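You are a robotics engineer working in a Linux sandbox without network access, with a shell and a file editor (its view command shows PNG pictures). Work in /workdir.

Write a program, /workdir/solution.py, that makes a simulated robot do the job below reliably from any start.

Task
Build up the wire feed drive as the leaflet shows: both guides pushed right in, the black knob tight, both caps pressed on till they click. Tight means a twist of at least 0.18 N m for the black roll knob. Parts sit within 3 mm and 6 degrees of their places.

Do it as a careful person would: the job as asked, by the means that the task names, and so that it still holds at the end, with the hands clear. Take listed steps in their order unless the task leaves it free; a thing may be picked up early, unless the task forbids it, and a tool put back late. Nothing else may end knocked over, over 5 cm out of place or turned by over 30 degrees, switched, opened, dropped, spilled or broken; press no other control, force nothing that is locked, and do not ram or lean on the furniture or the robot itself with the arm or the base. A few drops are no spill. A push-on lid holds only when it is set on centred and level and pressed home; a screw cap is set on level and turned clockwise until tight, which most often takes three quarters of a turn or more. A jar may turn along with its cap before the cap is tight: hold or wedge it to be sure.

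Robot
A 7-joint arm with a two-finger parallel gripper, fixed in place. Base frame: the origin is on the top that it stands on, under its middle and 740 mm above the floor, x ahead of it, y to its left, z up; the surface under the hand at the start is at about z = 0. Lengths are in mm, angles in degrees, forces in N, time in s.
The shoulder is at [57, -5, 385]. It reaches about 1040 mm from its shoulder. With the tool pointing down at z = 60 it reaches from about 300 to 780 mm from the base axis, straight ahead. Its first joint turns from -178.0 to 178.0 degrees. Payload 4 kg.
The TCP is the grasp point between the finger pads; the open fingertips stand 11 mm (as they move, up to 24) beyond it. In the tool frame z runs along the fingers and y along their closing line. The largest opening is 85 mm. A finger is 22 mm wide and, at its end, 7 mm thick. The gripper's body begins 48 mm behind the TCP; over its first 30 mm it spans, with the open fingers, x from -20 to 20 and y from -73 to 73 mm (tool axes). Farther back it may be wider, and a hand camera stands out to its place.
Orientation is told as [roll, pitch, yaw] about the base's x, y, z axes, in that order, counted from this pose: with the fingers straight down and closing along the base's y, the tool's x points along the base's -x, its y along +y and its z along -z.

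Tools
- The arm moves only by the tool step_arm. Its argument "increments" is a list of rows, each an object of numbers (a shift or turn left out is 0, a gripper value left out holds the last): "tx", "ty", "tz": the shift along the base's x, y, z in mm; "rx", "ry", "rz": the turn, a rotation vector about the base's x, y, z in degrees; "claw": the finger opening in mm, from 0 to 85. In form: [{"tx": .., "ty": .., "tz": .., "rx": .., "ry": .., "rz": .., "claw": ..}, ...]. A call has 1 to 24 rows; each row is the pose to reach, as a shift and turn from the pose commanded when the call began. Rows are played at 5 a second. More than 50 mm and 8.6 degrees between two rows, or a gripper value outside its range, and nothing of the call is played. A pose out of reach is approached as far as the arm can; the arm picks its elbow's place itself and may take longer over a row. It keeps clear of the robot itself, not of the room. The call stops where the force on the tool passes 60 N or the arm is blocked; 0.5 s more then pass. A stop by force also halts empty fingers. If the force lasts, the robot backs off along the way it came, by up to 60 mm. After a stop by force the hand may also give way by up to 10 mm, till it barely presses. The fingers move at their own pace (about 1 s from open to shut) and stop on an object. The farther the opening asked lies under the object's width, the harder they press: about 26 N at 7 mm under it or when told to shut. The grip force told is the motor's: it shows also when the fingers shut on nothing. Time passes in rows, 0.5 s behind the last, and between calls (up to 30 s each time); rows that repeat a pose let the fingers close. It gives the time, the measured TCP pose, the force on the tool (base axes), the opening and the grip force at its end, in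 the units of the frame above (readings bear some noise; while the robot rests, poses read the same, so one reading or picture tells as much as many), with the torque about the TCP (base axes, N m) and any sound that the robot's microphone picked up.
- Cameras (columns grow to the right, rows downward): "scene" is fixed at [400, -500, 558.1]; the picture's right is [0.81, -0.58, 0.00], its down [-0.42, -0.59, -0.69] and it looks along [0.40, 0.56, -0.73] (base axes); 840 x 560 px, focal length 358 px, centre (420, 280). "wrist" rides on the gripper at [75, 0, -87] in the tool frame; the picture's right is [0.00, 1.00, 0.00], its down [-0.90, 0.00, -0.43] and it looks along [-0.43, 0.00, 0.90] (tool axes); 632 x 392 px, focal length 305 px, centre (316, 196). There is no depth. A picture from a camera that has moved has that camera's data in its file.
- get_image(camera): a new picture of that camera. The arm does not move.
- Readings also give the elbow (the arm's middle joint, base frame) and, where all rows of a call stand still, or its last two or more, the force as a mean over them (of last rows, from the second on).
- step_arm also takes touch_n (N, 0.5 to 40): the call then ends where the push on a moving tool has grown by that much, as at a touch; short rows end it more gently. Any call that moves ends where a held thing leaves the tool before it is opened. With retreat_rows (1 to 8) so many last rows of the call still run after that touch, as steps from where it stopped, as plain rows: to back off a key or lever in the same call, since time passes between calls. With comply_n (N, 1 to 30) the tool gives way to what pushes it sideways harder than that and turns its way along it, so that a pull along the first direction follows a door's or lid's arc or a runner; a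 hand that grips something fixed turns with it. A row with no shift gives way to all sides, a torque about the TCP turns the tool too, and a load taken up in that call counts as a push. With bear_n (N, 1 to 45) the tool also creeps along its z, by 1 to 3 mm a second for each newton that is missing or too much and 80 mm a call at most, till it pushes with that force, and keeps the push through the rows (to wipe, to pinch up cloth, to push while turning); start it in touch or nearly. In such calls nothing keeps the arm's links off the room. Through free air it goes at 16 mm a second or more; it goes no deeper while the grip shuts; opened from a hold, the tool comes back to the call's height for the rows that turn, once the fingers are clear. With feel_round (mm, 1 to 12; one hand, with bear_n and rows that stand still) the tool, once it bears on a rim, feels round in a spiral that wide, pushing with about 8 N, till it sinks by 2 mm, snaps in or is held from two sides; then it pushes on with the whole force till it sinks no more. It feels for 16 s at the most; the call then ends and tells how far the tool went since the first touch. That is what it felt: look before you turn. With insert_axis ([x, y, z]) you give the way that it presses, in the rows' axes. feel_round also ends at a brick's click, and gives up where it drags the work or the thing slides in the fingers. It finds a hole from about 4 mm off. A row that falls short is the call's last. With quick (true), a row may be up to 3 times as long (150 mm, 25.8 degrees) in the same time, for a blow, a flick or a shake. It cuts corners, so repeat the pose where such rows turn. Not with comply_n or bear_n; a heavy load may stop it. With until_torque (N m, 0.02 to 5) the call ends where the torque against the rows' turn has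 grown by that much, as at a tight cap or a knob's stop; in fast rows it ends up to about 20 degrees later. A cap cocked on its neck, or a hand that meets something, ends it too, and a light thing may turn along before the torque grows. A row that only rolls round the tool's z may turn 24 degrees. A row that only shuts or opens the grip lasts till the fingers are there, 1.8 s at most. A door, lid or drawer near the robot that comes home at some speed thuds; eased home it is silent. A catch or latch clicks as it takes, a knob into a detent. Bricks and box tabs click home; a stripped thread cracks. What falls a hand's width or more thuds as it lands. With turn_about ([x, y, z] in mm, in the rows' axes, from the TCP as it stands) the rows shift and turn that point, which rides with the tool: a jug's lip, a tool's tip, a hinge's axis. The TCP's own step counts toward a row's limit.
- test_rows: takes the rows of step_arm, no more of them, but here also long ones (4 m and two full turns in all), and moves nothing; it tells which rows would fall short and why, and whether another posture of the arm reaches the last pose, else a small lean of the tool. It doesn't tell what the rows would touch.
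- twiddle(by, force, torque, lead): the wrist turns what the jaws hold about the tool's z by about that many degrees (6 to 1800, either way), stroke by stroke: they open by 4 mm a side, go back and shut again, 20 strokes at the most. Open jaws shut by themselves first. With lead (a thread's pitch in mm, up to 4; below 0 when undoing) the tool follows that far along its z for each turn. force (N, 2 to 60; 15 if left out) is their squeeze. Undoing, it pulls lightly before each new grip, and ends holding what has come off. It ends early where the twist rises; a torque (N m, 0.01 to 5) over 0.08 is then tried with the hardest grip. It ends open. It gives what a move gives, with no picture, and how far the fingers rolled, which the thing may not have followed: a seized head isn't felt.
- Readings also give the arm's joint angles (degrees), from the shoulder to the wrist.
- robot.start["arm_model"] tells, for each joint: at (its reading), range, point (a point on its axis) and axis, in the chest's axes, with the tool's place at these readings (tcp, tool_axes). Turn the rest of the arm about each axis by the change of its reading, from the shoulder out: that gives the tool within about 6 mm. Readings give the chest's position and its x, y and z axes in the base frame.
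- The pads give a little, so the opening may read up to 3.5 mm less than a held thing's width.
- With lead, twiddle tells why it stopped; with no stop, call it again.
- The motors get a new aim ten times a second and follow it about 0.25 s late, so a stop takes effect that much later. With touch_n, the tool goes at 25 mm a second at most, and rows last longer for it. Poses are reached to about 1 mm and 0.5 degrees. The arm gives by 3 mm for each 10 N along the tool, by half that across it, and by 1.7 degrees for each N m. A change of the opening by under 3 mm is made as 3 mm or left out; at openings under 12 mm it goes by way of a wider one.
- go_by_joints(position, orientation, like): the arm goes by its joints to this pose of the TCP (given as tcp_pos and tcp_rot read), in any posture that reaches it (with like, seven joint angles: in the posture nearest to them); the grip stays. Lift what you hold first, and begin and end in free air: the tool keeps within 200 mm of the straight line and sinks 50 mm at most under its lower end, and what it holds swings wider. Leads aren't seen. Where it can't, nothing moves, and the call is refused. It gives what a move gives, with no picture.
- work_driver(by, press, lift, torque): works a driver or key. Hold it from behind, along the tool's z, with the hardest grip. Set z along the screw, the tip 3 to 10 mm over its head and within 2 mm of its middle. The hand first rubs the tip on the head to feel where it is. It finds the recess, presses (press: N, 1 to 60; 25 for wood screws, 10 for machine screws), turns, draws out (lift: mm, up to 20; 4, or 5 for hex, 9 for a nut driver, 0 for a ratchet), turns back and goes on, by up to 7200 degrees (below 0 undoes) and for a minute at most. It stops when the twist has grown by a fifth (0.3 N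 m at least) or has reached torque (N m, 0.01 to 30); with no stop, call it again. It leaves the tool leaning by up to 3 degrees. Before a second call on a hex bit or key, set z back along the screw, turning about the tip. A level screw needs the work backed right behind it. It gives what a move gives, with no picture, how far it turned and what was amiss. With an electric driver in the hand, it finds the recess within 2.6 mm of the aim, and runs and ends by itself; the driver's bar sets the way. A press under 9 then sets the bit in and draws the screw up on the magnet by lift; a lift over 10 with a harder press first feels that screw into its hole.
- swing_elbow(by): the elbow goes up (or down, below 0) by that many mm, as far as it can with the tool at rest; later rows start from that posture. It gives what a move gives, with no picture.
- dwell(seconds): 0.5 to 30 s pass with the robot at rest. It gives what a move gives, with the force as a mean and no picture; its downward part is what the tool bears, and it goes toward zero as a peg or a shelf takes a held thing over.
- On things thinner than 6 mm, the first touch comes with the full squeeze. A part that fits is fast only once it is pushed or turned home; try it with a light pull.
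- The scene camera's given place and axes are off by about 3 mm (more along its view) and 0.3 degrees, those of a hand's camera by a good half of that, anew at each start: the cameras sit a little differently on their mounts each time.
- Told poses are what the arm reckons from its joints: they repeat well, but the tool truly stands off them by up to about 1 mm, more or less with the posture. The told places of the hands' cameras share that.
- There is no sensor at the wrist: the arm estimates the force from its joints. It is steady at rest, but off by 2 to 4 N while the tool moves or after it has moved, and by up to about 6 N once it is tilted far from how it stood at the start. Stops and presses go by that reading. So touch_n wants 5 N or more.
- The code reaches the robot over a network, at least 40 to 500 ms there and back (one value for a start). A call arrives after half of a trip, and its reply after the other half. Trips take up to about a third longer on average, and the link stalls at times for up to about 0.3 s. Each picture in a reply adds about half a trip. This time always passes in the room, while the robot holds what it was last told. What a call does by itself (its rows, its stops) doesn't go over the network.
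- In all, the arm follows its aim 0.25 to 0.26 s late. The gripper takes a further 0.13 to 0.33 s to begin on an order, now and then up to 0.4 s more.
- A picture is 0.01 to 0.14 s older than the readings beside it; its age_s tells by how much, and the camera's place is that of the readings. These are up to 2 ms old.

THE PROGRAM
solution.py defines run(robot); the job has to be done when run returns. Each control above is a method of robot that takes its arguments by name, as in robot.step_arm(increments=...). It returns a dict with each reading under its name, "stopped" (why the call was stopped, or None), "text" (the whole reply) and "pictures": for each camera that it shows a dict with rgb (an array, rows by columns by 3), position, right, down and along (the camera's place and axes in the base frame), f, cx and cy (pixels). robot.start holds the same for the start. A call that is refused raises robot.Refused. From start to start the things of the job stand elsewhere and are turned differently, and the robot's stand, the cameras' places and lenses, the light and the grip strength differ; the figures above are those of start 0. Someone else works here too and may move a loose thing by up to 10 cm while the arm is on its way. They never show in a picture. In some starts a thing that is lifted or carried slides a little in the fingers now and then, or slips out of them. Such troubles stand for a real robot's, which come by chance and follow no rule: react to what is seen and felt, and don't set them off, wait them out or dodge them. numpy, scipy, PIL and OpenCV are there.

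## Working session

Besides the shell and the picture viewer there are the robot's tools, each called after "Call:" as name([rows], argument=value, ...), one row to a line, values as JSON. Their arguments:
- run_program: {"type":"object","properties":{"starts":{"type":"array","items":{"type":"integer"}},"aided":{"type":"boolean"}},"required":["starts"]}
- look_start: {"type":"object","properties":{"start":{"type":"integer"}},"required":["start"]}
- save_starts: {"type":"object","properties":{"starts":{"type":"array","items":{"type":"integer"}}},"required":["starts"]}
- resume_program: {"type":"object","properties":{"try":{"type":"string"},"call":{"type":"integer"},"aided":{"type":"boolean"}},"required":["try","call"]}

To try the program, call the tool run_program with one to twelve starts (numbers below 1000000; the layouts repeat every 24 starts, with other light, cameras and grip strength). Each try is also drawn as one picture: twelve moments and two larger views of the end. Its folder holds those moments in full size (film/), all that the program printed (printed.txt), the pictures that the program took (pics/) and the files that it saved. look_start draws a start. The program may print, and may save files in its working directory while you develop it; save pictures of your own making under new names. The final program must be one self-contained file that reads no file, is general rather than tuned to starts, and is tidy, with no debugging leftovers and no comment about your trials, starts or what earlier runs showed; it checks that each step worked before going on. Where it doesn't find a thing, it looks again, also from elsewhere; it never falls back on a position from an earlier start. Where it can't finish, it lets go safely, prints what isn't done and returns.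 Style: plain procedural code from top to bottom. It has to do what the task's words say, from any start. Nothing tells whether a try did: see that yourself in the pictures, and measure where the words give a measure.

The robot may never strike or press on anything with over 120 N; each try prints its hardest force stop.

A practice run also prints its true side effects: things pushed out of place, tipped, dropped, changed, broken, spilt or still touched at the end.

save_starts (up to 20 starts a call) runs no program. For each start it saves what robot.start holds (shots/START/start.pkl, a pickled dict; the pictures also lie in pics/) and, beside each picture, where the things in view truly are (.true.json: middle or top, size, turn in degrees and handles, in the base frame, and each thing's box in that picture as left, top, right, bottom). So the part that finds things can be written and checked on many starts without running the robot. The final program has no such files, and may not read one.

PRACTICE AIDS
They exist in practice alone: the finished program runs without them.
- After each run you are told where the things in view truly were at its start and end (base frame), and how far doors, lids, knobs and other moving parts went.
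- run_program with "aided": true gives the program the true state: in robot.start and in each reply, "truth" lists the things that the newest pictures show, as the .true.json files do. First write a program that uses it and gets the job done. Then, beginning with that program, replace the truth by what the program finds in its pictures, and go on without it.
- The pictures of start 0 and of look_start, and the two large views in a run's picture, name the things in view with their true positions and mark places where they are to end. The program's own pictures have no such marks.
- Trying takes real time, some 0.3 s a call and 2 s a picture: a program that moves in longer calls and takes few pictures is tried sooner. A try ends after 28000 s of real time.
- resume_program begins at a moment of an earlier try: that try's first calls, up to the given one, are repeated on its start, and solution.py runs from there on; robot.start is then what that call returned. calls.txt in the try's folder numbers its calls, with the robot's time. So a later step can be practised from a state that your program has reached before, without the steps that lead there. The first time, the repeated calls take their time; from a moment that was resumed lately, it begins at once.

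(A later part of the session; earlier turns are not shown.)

Call:
run_program(starts=[115,116,117,118,119,120,121,122,123,124,125,126])

```text
start 115: the program ran to its end; ended at 698 s after 283 calls; force stops 0; side effects: none; picture: runs/047_start115/film.png
truly, at the start (base frame, mm): square-bored drive roll middle [39.0, 502.0, 6.0], turned -8.0 degrees; pressure arm middle [142.0, 501.0, 20.0], turned 101.0 degrees; pressure roller middle [195.0, 285.0, 6.0], turned -96.0 degrees; blue inlet guide middle [305.0, 213.0, 18.0], turned -180.0 degrees; brass outlet guide middle [245.0, 217.0, 18.0], turned 0.0 degrees; orange-knobbed tensioner middle [306.0, 692.0, 10.0], turned -58.0 degrees; black roll knob middle [103.0, 376.0, 12.0], turned -150.0 degrees; red pivot cap middle [198.0, 370.0, 8.0], turned 85.0 degrees; yellow axle cap middle [135.0, 317.0, 8.0], turned -65.0 degrees; feed drive leaflet middle [486.0, 343.0, 133.0], turned -80.0 degrees; light switch rocker middle [635.0, 500.0, 453.0], turned to 7.0 degrees (shut -7.0, open 7.0)
truly, at the end (base frame, mm): square-bored drive roll middle [274.0, 420.0, 78.0], turned 90.0 degrees; pressure arm middle [319.0, 412.0, 82.0], turned -90.0 degrees; pressure roller middle [311.0, 420.0, 78.0], turned -96.0 degrees; blue inlet guide middle [295.0, 466.0, 78.0], turned -96.0 degrees; brass outlet guide middle [295.0, 374.0, 78.0], turned 180.0 degrees; orange-knobbed tensioner middle [316.0, 348.0, 94.0], turned -90.0 degrees; black roll knob middle [274.0, 420.0, 96.0], turned -93.0 degrees; red pivot cap middle [327.0, 475.0, 95.0], turned 70.0 degrees; yellow axle cap middle [310.0, 420.0, 93.0], turned -80.0 degrees; feed drive leaflet middle [486.0, 343.0, 133.0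], turned -80.0 degrees; red tray middle [250.0, 30.0, 12.0], turned -90.0 degrees; light switch rocker middle [635.0, 500.0, 453.0], turned to 7.0 degrees (shut -7.0, open 7.0)
truly, parts that move: light switch rocker turns from -7 (shut) to 7 (open) degrees: 7 at the start, 7 to 7 on the way, 7 at the end
The wire feed drive is built up.

start 116: the program ran to its end; ended at 1027 s after 365 calls; force stops 0; side effects: none; picture: runs/047_start116/film.png
truly, at the start (base frame, mm): square-bored drive roll middle [210.0, 410.0, 6.0], turned -91.0 degrees; pressure arm middle [138.0, 513.0, 20.0], turned -93.0 degrees; pressure roller middle [376.0, 347.0, 6.0], turned 83.0 degrees; blue inlet guide middle [305.0, 163.0, 18.0], turned -180.0 degrees; brass outlet guide middle [245.0, 167.0, 18.0], turned 0.0 degrees; orange-knobbed tensioner middle [283.0, 556.0, 10.0], turned 125.0 degrees; black roll knob middle [39.0, 430.0, 12.0], turned 59.0 degrees; red pivot cap middle [86.0, 351.0, 8.0], turned 45.0 degrees; yellow axle cap middle [149.0, 273.0, 8.0], turned -53.0 degrees; feed drive leaflet middle [514.0, 337.0, 133.0], turned -90.0 degrees; light switch rocker middle [635.0, 450.0, 453.0], turned to 7.0 degrees (shut -7.0, open 7.0); red tray middle [250.0, -20.0, 12.0], turned -90.0 degrees
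truly, at the end (base frame, mm): square-bored drive roll middle [274.0, 370.0, 78.0], turned 0.0 degrees; pressure arm middle [319.0, 362.0, 82.0], turned -90.0 degrees; pressure roller middle [310.0, 370.0, 78.0], turned -104.0 degrees; blue inlet guide middle [295.0, 416.0, 78.0], turned -100.0 degrees; brass outlet guide middle [295.0, 324.0, 78.0], turned 178.0 degrees; orange-knobbed tensioner middle [317.0, 298.0, 94.0], turned -90.0 degrees; black roll knob middle [274.0, 370.0, 96.0], turned -62.0 degrees; red pivot cap middle [327.0, 425.0, 95.0], turned 30.0 degrees; yellow axle cap middle [310.0, 370.0, 93.0], turned -67.0 degrees; feed drive leaflet middle [514.0, 337.0, 133.0], turned -90.0 degrees; red tray middle [250.0, -20.0, 12.0], turned -90.0 degrees; light switch rocker middle [635.0, 450.0, 453.0], turned to 7.0 degrees (shut -7.0, open 7.0); cream swirl ring middle [155.0, -60.0, 8.0], turned -90.0 degrees
truly, parts that move: light switch rocker turns from -7 (shut) to 7 (open) degrees: 7 at the start, 7 to 7 on the way, 7 at the end
pressure roller: it slipped out of the fingers
tensioner: it slipped out of the fingers
The wire feed drive is built up.

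start 117: the program ran to its end; ended at 815 s after 317 calls; force stops 0; side effects: none; picture: runs/047_start117/film.png
truly, at the start (base frame, mm): square-bored drive roll middle [316.0, 757.0, 6.0], turned -104.0 degrees; pressure arm middle [248.0, 593.0, 20.0], turned -84.0 degrees; pressure roller middle [184.0, 651.0, 6.0], turned 166.0 degrees; blue inlet guide middle [355.0, 363.0, 18.0], turned -180.0 degrees; brass outlet guide middle [295.0, 367.0, 18.0], turned 0.0 degrees; orange-knobbed tensioner middle [157.0, 761.0, 10.0], turned -126.0 degrees; black roll knob middle [230.0, 452.0, 12.0], turned 127.0 degrees; red pivot cap middle [150.0, 532.0, 8.0], turned -12.0 degrees; yellow axle cap middle [208.0, 355.0, 8.0], turned 73.0 degrees; torch leaflet middle [544.0, 30.0, 133.0], turned -90.0 degrees; feed drive leaflet middle [514.0, 538.0, 133.0], turned -86.0 degrees; red tray middle [300.0, 180.0, 12.0], turned -90.0 degrees; light switch rocker middle [685.0, 650.0, 453.0], turned to 7.0 degrees (shut -7.0, open 7.0)
truly, at the end (base frame, mm): square-bored drive roll middle [325.0, 570.0, 78.0], turned -90.0 degrees; pressure arm middle [369.0, 562.0, 82.0], turned -90.0 degrees; pressure roller middle [360.0, 570.0, 78.0], turned 152.0 degrees; blue inlet guide middle [345.0, 616.0, 78.0], turned -175.0 degrees; brass outlet guide middle [345.0, 524.0, 78.0], turned 15.0 degrees; orange-knobbed tensioner middle [366.0, 498.0, 94.0], turned -90.0 degrees; black roll knob middle [324.0, 570.0, 96.0], turned -134.0 degrees; red pivot cap middle [377.0, 625.0, 95.0], turned -12.0 degrees; yellow axle cap middle [360.0, 570.0, 93.0], turned 74.0 degrees; feed drive leaflet middle [514.0, 538.0, 133.0], turned -86.0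 degrees; red tray middle [300.0, 180.0, 12.0], turned -90.0 degrees; light switch rocker middle [685.0, 650.0, 453.0], turned to 7.0 degrees (shut -7.0, open 7.0)
truly, parts that move: light switch rocker turns from -7 (shut) to 7 (open) degrees: 7 at the start, 7 to 7 on the way, 7 at the end
The wire feed drive is built up.

start 118: the program ran to its end; ended at 837 s after 347 calls; force stops 0; side effects: none; picture: runs/047_start118/film.png
truly, at the start (base frame, mm): square-bored drive roll middle [518.0, -84.0, 6.0], turned -88.0 degrees; pressure arm middle [513.0, 362.0, 20.0], turned -99.0 degrees; pressure roller middle [675.0, 239.0, 6.0], turned -46.0 degrees; blue inlet guide middle [437.0, -65.0, 18.0], turned 135.0 degrees; brass outlet guide middle [397.0, -20.0, 18.0], turned -45.0 degrees; orange-knobbed tensioner middle [725.0, 309.0, 10.0], turned 1.0 degrees; black roll knob middle [595.0, 210.0, 12.0], turned 28.0 degrees; red pivot cap middle [523.0, 141.0, 8.0], turned -59.0 degrees; yellow axle cap middle [435.0, 208.0, 8.0], turned -110.0 degrees
truly, at the end (base frame, mm): square-bored drive roll middle [562.0, 103.0, 78.0], turned -135.0 degrees; pressure arm middle [587.0, 66.0, 82.0], turned -135.0 degrees; pressure roller middle [588.0, 78.0, 78.0], turned 0.0 degrees; blue inlet guide middle [609.0, 121.0, 78.0], turned -154.0 degrees; brass outlet guide middle [544.0, 56.0, 78.0], turned 135.0 degrees; orange-knobbed tensioner middle [540.0, 23.0, 94.0], turned -135.0 degrees; black roll knob middle [562.0, 103.0, 96.0], turned 36.0 degrees; red pivot cap middle [638.0, 105.0, 95.0], turned -28.0 degrees; yellow axle cap middle [587.0, 78.0, 93.0], turned -124.0 degrees; feed drive leaflet middle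 [738.0, -73.0, 133.0], turned -135.0 degrees; red tray middle [269.0, -156.0, 12.0], turned -135.0 degrees; cream swirl ring middle [173.0, -117.0, 8.0], turned -135.0 degrees
tensioner: it has shifted in the fingers
The wire feed drive is built up.

start 119: the program ran to its end; ended at 865 s after 310 calls; force stops 0; side effects: none; picture: runs/047_start119/film.png
truly, at the start (base frame, mm): square-bored drive roll middle [445.0, 145.0, 6.0], turned -124.0 degrees; pressure arm middle [638.0, 250.0, 20.0], turned -180.0 degrees; pressure roller middle [364.0, 114.0, 6.0], turned 48.0 degrees; blue inlet guide middle [366.0, -65.0, 18.0], turned 135.0 degrees; brass outlet guide middle [327.0, -20.0, 18.0], turned -45.0 degrees; orange-knobbed tensioner middle [468.0, 343.0, 10.0], turned -9.0 degrees; black roll knob middle [504.0, 188.0, 12.0], turned 95.0 degrees; red pivot cap middle [394.0, 202.0, 8.0], turned -146.0 degrees; yellow axle cap middle [384.0, 21.0, 8.0], turned -65.0 degrees; feed drive leaflet middle [660.0, -42.0, 133.0], turned -138.0 degrees; light switch rocker middle [803.0, -96.0, 453.0], turned to 7.0 degrees (shut -7.0, open 7.0)
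truly, at the end (base frame, mm): square-bored drive roll middle [491.0, 103.0, 78.0], turned 135.0 degrees; pressure arm middle [517.0, 66.0, 82.0], turned -135.0 degrees; pressure roller middle [517.0, 78.0, 78.0], turned 48.0 degrees; blue inlet guide middle [538.0, 121.0, 78.0], turned -84.0 degrees; brass outlet guide middle [473.0, 56.0, 78.0], turned 134.0 degrees; orange-knobbed tensioner middle [469.0, 22.0, 94.0], turned -135.0 degrees; black roll knob middle [491.0, 103.0, 96.0], turned -74.0 degrees; red pivot cap middle [567.0, 105.0, 95.0], turned -146.0 degrees; yellow axle cap middle [517.0, 78.0, 93.0], turned 55.0 degrees; feed drive leaflet middle [660.0, -42.0, 133.0], turned -138.0 degrees; red tray middle [198.0, -156.0, 12.0], turned -135.0 degrees; light switch rocker middle [803.0, -96.0, 453.0], turned to 7.0 degrees (shut -7.0, open 7.0)
truly, parts that move: light switch rocker turns from -7 (shut) to 7 (open) degrees: 7 at the start, 7 to 7 on the way, 7 at the end
The wire feed drive is built up.

start 120: the program ran to its end; ended at 856 s after 300 calls; force stops 0; side effects: none; picture: runs/047_start120/film.png
truly, at the start (base frame, mm): square-bored drive roll middle [493.0, -171.0, 6.0], turned 29.0 degrees; pressure arm middle [788.0, -243.0, 20.0], turned -138.0 degrees; pressure roller middle [669.0, -256.0, 6.0], turned -135.0 degrees; blue inlet guide middle [313.0, -305.0, 18.0], turned 90.0 degrees; brass outlet guide middle [317.0, -245.0, 18.0], turned -90.0 degrees; orange-knobbed tensioner middle [601.0, -21.0, 10.0], turned -85.0 degrees; black roll knob middle [448.0, -49.0, 12.0], turned 57.0 degrees; red pivot cap middle [293.0, -161.0, 8.0], turned 146.0 degrees; yellow axle cap middle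 [359.0, -177.0, 8.0], turned -61.0 degrees
truly, at the end (base frame, mm): square-bored drive roll middle [520.0, -274.0, 78.0], turned 180.0 degrees; pressure arm middle [512.0, -319.0, 82.0], turned 180.0 degrees; pressure roller middle [520.0, -311.0, 78.0], turned -60.0 degrees; blue inlet guide middle [566.0, -295.0, 78.0], turned -94.0 degrees; brass outlet guide middle [474.0, -295.0, 78.0], turned -90.0 degrees; orange-knobbed tensioner middle [448.0, -316.0, 94.0], turned -180.0 degrees; black roll knob middle [520.0, -274.0, 96.0], turned 115.0 degrees; red pivot cap middle [575.0, -327.0, 95.0], turned 160.0 degrees; yellow axle cap middle [520.0, -310.0, 93.0], turned -61.0 degrees; feed drive leaflet middle [605.0, -514.0, 133.0], turned 179.0 degrees; red tray middle [130.0, -250.0, 12.0], turned 180.0 degrees; light switch rocker middle [600.0, -636.0, 453.0], turned to 7.0 degrees (shut -7.0, open 7.0); cream swirl ring middle [90.0, -155.0, 8.0], turned -180.0 degrees
truly, parts that move: light switch rocker turns from -7 (shut) to 7 (open) degrees: 7 at the start, 7 to 7 on the way, 7 at the end
The wire feed drive is built up.

start 121: the program ran to its end; ended at 696 s after 305 calls; force stops 0; side effects: none; picture: runs/047_start121/film.png
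truly, at the start (base frame, mm): square-bored drive roll middle [817.0, -197.0, 6.0], turned 43.0 degrees; pressure arm middle [611.0, -54.0, 20.0], turned -174.0 degrees; pressure roller middle [371.0, -156.0, 6.0], turned 84.0 degrees; blue inlet guide middle [313.0, -305.0, 18.0], turned 90.0 degrees; brass outlet guide middle [317.0, -245.0, 18.0], turned -90.0 degrees; orange-knobbed tensioner middle [797.0, -311.0, 10.0], turned -121.0 degrees; black roll knob middle [687.0, -257.0, 12.0], turned -48.0 degrees; red pivot cap middle [299.0, -167.0, 8.0], turned -169.0 degrees; yellow axle cap middle [442.0, -111.0, 8.0], turned 24.0 degrees
truly, at the end (base frame, mm): square-bored drive roll middle [520.0, -274.0, 78.0], turned 90.0 degrees; pressure arm middle [512.0, -319.0, 82.0], turned -180.0 degrees; pressure roller middle [520.0, -310.0, 78.0], turned 84.0 degrees; blue inlet guide middle [566.0, -295.0, 78.0], turned 170.0 degrees; brass outlet guide middle [474.0, -295.0, 78.0], turned 90.0 degrees; orange-knobbed tensioner middle [448.0, -316.0, 94.0], turned 180.0 degrees; black roll knob middle [520.0, -275.0, 96.0], turned -7.0 degrees; red pivot cap middle [575.0, -327.0, 95.0], turned -154.0 degrees; yellow axle cap middle [520.0, -311.0, 93.0], turned 10.0 degrees; feed drive leaflet middle [610.0, -489.0, 133.0], turned 179.0 degrees; red tray middle [130.0, -250.0, 12.0], turned 180.0 degrees; light switch rocker middle [600.0, -636.0, 453.0], turned to 7.0 degrees (shut -7.0, open 7.0)
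truly, parts that move: light switch rocker turns from -7 (shut) to 7 (open) degrees: 7 at the start, 7 to 7 on the way, 7 at the end
The wire feed drive is built up.

start 122: the program ran to its end; ended at 872 s after 340 calls; force stops 0; side effects: none; picture: runs/047_start122/film.png
truly, at the start (base frame, mm): square-bored drive roll middle [180.0, 624.0, 6.0], turned -113.0 degrees; pressure arm middle [248.0, 456.0, 20.0], turned -82.0 degrees; pressure roller middle [208.0, 284.0, 6.0], turned 178.0 degrees; blue inlet guide middle [355.0, 213.0, 18.0], turned -180.0 degrees; brass outlet guide middle [295.0, 217.0, 18.0], turned 0.0 degrees; orange-knobbed tensioner middle [307.0, 670.0, 10.0], turned -171.0 degrees; black roll knob middle [114.0, 475.0, 12.0], turned -132.0 degrees; red pivot cap middle [177.0, 469.0, 8.0], turned -23.0 degrees; yellow axle cap middle [274.0, 305.0, 8.0], turned -47.0 degrees
truly, at the end (base frame, mm): square-bored drive roll middle [324.0, 420.0, 78.0], turned 180.0 degrees; pressure arm middle [369.0, 412.0, 82.0], turned -90.0 degrees; pressure roller middle [360.0, 420.0, 78.0], turned 26.0 degrees; blue inlet guide middle [345.0, 466.0, 78.0], turned -9.0 degrees; brass outlet guide middle [345.0, 374.0, 78.0], turned 7.0 degrees; orange-knobbed tensioner middle [366.0, 348.0, 94.0], turned -90.0 degrees; black roll knob middle [324.0, 420.0, 96.0], turned 165.0 degrees; red pivot cap middle [377.0, 475.0, 95.0], turned -23.0 degrees; yellow axle cap middle [360.0, 420.0, 93.0], turned 73.0 degrees; feed drive leaflet middle [527.0, 460.0, 133.0], turned -93.0 degrees; red tray middle [300.0, 30.0, 12.0], turned -90.0 degrees; cream swirl ring middle [205.0, -10.0, 8.0], turned -90.0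 degrees
tensioner: it slipped out of the fingers
The wire feed drive is built up.

start 123: the program ran to its end; ended at 1211 s after 449 calls; force stops 0; side effects: none; picture: runs/047_start123/film.png
truly, at the start (base frame, mm): square-bored drive roll middle [661.0, 426.0, 6.0], turned -55.0 degrees; pressure arm middle [763.0, 343.0, 20.0], turned 80.0 degrees; pressure roller middle [606.0, 322.0, 6.0], turned 98.0 degrees; blue inlet guide middle [437.0, 6.0, 18.0], turned 135.0 degrees; brass outlet guide middle [397.0, 51.0, 18.0], turned -45.0 degrees; orange-knobbed tensioner middle [534.0, 393.0, 10.0], turned 148.0 degrees; black roll knob middle [472.0, 215.0, 12.0], turned -101.0 degrees; red pivot cap middle [405.0, 230.0, 8.0], turned -114.0 degrees; yellow axle cap middle [372.0, 193.0, 8.0], turned 156.0 degrees; feed drive leaflet middle [712.0, -23.0, 133.0], turned -135.0 degrees; torch leaflet middle [335.0, -363.0, 133.0], turned -135.0 degrees; red tray middle [269.0, -85.0, 12.0], turned -135.0 degrees; light switch rocker middle [874.0, -25.0, 453.0], turned to 7.0 degrees (shut -7.0, open 7.0)
truly, at the end (base frame, mm): square-bored drive roll middle [562.0, 174.0, 78.0], turned -135.0 degrees; pressure arm middle [587.0, 136.0, 82.0], turned -135.0 degrees; pressure roller middle [586.0, 148.0, 78.0], turned 92.0 degrees; blue inlet guide middle [609.0, 192.0, 78.0], turned -53.0 degrees; brass outlet guide middle [544.0, 127.0, 78.0], turned 135.0 degrees; orange-knobbed tensioner middle [540.0, 93.0, 94.0], turned -135.0 degrees; black roll knob middle [562.0, 173.0, 96.0], turned -76.0 degrees; red pivot cap middle [638.0, 175.0, 95.0], turned -113.0 degrees; yellow axle cap middle [587.0, 148.0, 93.0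], turned 141.0 degrees; feed drive leaflet middle [712.0, -23.0, 133.0], turned -135.0 degrees; red tray middle [269.0, -85.0, 12.0], turned -135.0 degrees; light switch rocker middle [874.0, -25.0, 453.0], turned to 7.0 degrees (shut -7.0, open 7.0)
truly, parts that move: light switch rocker turns from -7 (shut) to 7 (open) degrees: 7 at the start, 7 to 7 on the way, 7 at the end
drive roll: it slipped out of the fingers
blue guide: it slipped out of the fingers
blue guide: it slipped out of the fingers
brass guide: it slipped out of the fingers
pressure arm: it slipped out of the fingers
The wire feed drive is built up.

start 124: the program ran to its end; ended at 752 s after 298 calls; force stops 0; side effects: none; picture: runs/047_start124/film.png
truly, at the start (base frame, mm): square-bored drive roll middle [376.0, 514.0, 6.0], turned 107.0 degrees; pressure arm middle [183.0, 566.0, 20.0], turned 18.0 degrees; pressure roller middle [271.0, 486.0, 6.0], turned -33.0 degrees; blue inlet guide middle [355.0, 163.0, 18.0], turned -180.0 degrees; brass outlet guide middle [295.0, 167.0, 18.0], turned 0.0 degrees; orange-knobbed tensioner middle [385.0, 638.0, 10.0], turned 178.0 degrees; black roll knob middle [217.0, 401.0, 12.0], turned 121.0 degrees; red pivot cap middle [185.0, 307.0, 8.0], turned 128.0 degrees; yellow axle cap middle [247.0, 353.0, 8.0], turned 3.0 degrees
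truly, at the end (base frame, mm): square-bored drive roll middle [324.0, 370.0, 78.0], turned 90.0 degrees; pressure arm middle [368.0, 362.0, 82.0], turned -90.0 degrees; pressure roller middle [360.0, 370.0, 78.0], turned 176.0 degrees; blue inlet guide middle [345.0, 416.0, 78.0], turned -83.0 degrees; brass outlet guide middle [345.0, 324.0, 78.0], turned 180.0 degrees; orange-knobbed tensioner middle [366.0, 298.0, 94.0], turned -90.0 degrees; black roll knob middle [324.0, 370.0, 96.0], turned 74.0 degrees; red pivot cap middle [377.0, 425.0, 95.0], turned 99.0 degrees; yellow axle cap middle [360.0, 371.0, 93.0], turned 17.0 degrees; feed drive leaflet middle [530.0, 405.0, 133.0], turned -89.0 degrees; red tray middle [300.0, -20.0, 12.0], turned -90.0 degrees
The wire feed drive is built up.

start 125: the program ran to its end; ended at 836 s after 325 calls; force stops 0; side effects: none; picture: runs/047_start125/film.png
truly, at the start (base frame, mm): square-bored drive roll middle [638.0, 37.0, 6.0], turned 114.0 degrees; pressure arm middle [531.0, 391.0, 20.0], turned -121.0 degrees; pressure roller middle [399.0, 156.0, 6.0], turned 177.0 degrees; blue inlet guide middle [366.0, -136.0, 18.0], turned 135.0 degrees; brass outlet guide middle [327.0, -91.0, 18.0], turned -45.0 degrees; orange-knobbed tensioner middle [653.0, 228.0, 10.0], turned 173.0 degrees; black roll knob middle [538.0, 169.0, 12.0], turned -131.0 degrees; red pivot cap middle [256.0, 55.0, 8.0], turned 52.0 degrees; yellow axle cap middle [351.0, 25.0, 8.0], turned -40.0 degrees
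truly, at the end (base frame, mm): square-bored drive roll middle [491.0, 33.0, 78.0], turned 45.0 degrees; pressure arm middle [517.0, -6.0, 82.0], turned -135.0 degrees; pressure roller middle [517.0, 6.0, 78.0], turned 161.0 degrees; blue inlet guide middle [538.0, 50.0, 78.0], turned -163.0 degrees; brass outlet guide middle [473.0, -15.0, 78.0], turned -45.0 degrees; orange-knobbed tensioner middle [470.0, -48.0, 94.0], turned -135.0 degrees; black roll knob middle [491.0, 32.0, 96.0], turned -89.0 degrees; red pivot cap middle [567.0, 34.0, 95.0], turned -53.0 degrees; yellow axle cap middle [517.0, 7.0, 93.0], turned -40.0 degrees; feed drive leaflet middle [717.0, -87.0, 133.0], turned -136.0 degrees; red tray middle [198.0, -226.0, 12.0], turned -135.0 degrees; light switch rocker middle [803.0, -167.0, 453.0], turned to 7.0 degrees (shut -7.0, open 7.0)
truly, parts that move: light switch rocker turns from -7 (shut) to 7 (open) degrees: 7 at the start, 7 to 7 on the way, 7 at the end
The wire feed drive is built up.

start 126: the program ran to its end; ended at 748 s after 310 calls; force stops 0; side effects: none; picture: runs/047_start126/film.png
truly, at the start (base frame, mm): square-bored drive roll middle [664.0, 346.0, 6.0], turned -65.0 degrees; pressure arm middle [660.0, 545.0, 20.0], turned -45.0 degrees; pressure roller middle [503.0, -77.0, 6.0], turned -74.0 degrees; blue inlet guide middle [437.0, 6.0, 18.0], turned 135.0 degrees; brass outlet guide middle [397.0, 51.0, 18.0], turned -45.0 degrees; orange-knobbed tensioner middle [463.0, 394.0, 10.0], turned 157.0 degrees; black roll knob middle [599.0, 373.0, 12.0], turned -104.0 degrees; red pivot cap middle [488.0, 271.0, 8.0], turned 172.0 degrees; yellow axle cap middle [381.0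, 101.0, 8.0], turned 71.0 degrees
truly, at the end (base frame, mm): square-bored drive roll middle [562.0, 173.0, 78.0], turned -136.0 degrees; pressure arm middle [588.0, 136.0, 82.0], turned -135.0 degrees; pressure roller middle [588.0, 149.0, 78.0], turned -29.0 degrees; blue inlet guide middle [609.0, 192.0, 78.0], turned -118.0 degrees; brass outlet guide middle [544.0, 126.0, 78.0], turned 135.0 degrees; orange-knobbed tensioner middle [541.0, 93.0, 94.0], turned -135.0 degrees; black roll knob middle [562.0, 173.0, 96.0], turned 145.0 degrees; red pivot cap middle [638.0, 175.0, 95.0], turned 172.0 degrees; yellow axle cap middle [587.0, 149.0, 93.0], turned 70.0 degrees; feed drive leaflet middle [757.0, 69.0, 133.0], turned -138.0 degrees; red tray middle [269.0, -85.0, 12.0], turned -135.0 degrees; light switch rocker middle [874.0, -25.0, 453.0], turned to 7.0 degrees (shut -7.0, open 7.0); cream swirl ring middle [173.0, -46.0, 8.0], turned -135.0 degrees
truly, parts that move: light switch rocker turns from -7 (shut) to 7 (open) degrees: 7 at the start, 7 to 7 on the way, 7 at the end
The wire feed drive is built up.
```

```bash
cd /workdir; md5sum solution.py final_candidate.py; cat runs/047_*/printed.txt | sed 's/.*: //' | sort | uniq -c
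```

```text
d1534205db70a063df6c0de55610847c  solution.py
d1534205db70a063df6c0de55610847c  final_candidate.py
     12 The wire feed drive is built up.
      1 it has shifted in the fingers
      8 it slipped out of the fingers
```

View /workdir/runs/047_start123/film.png

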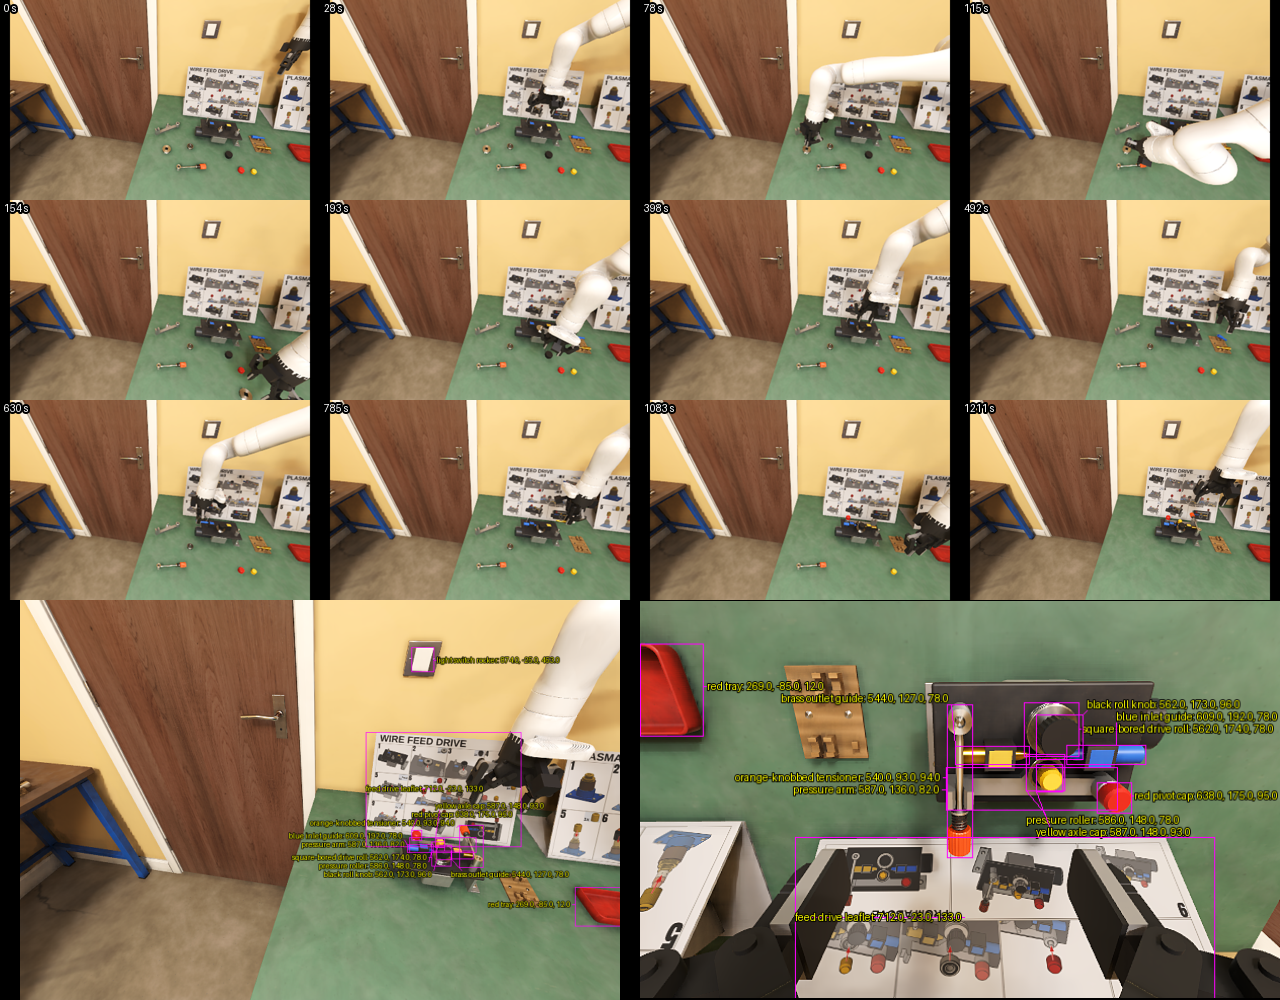

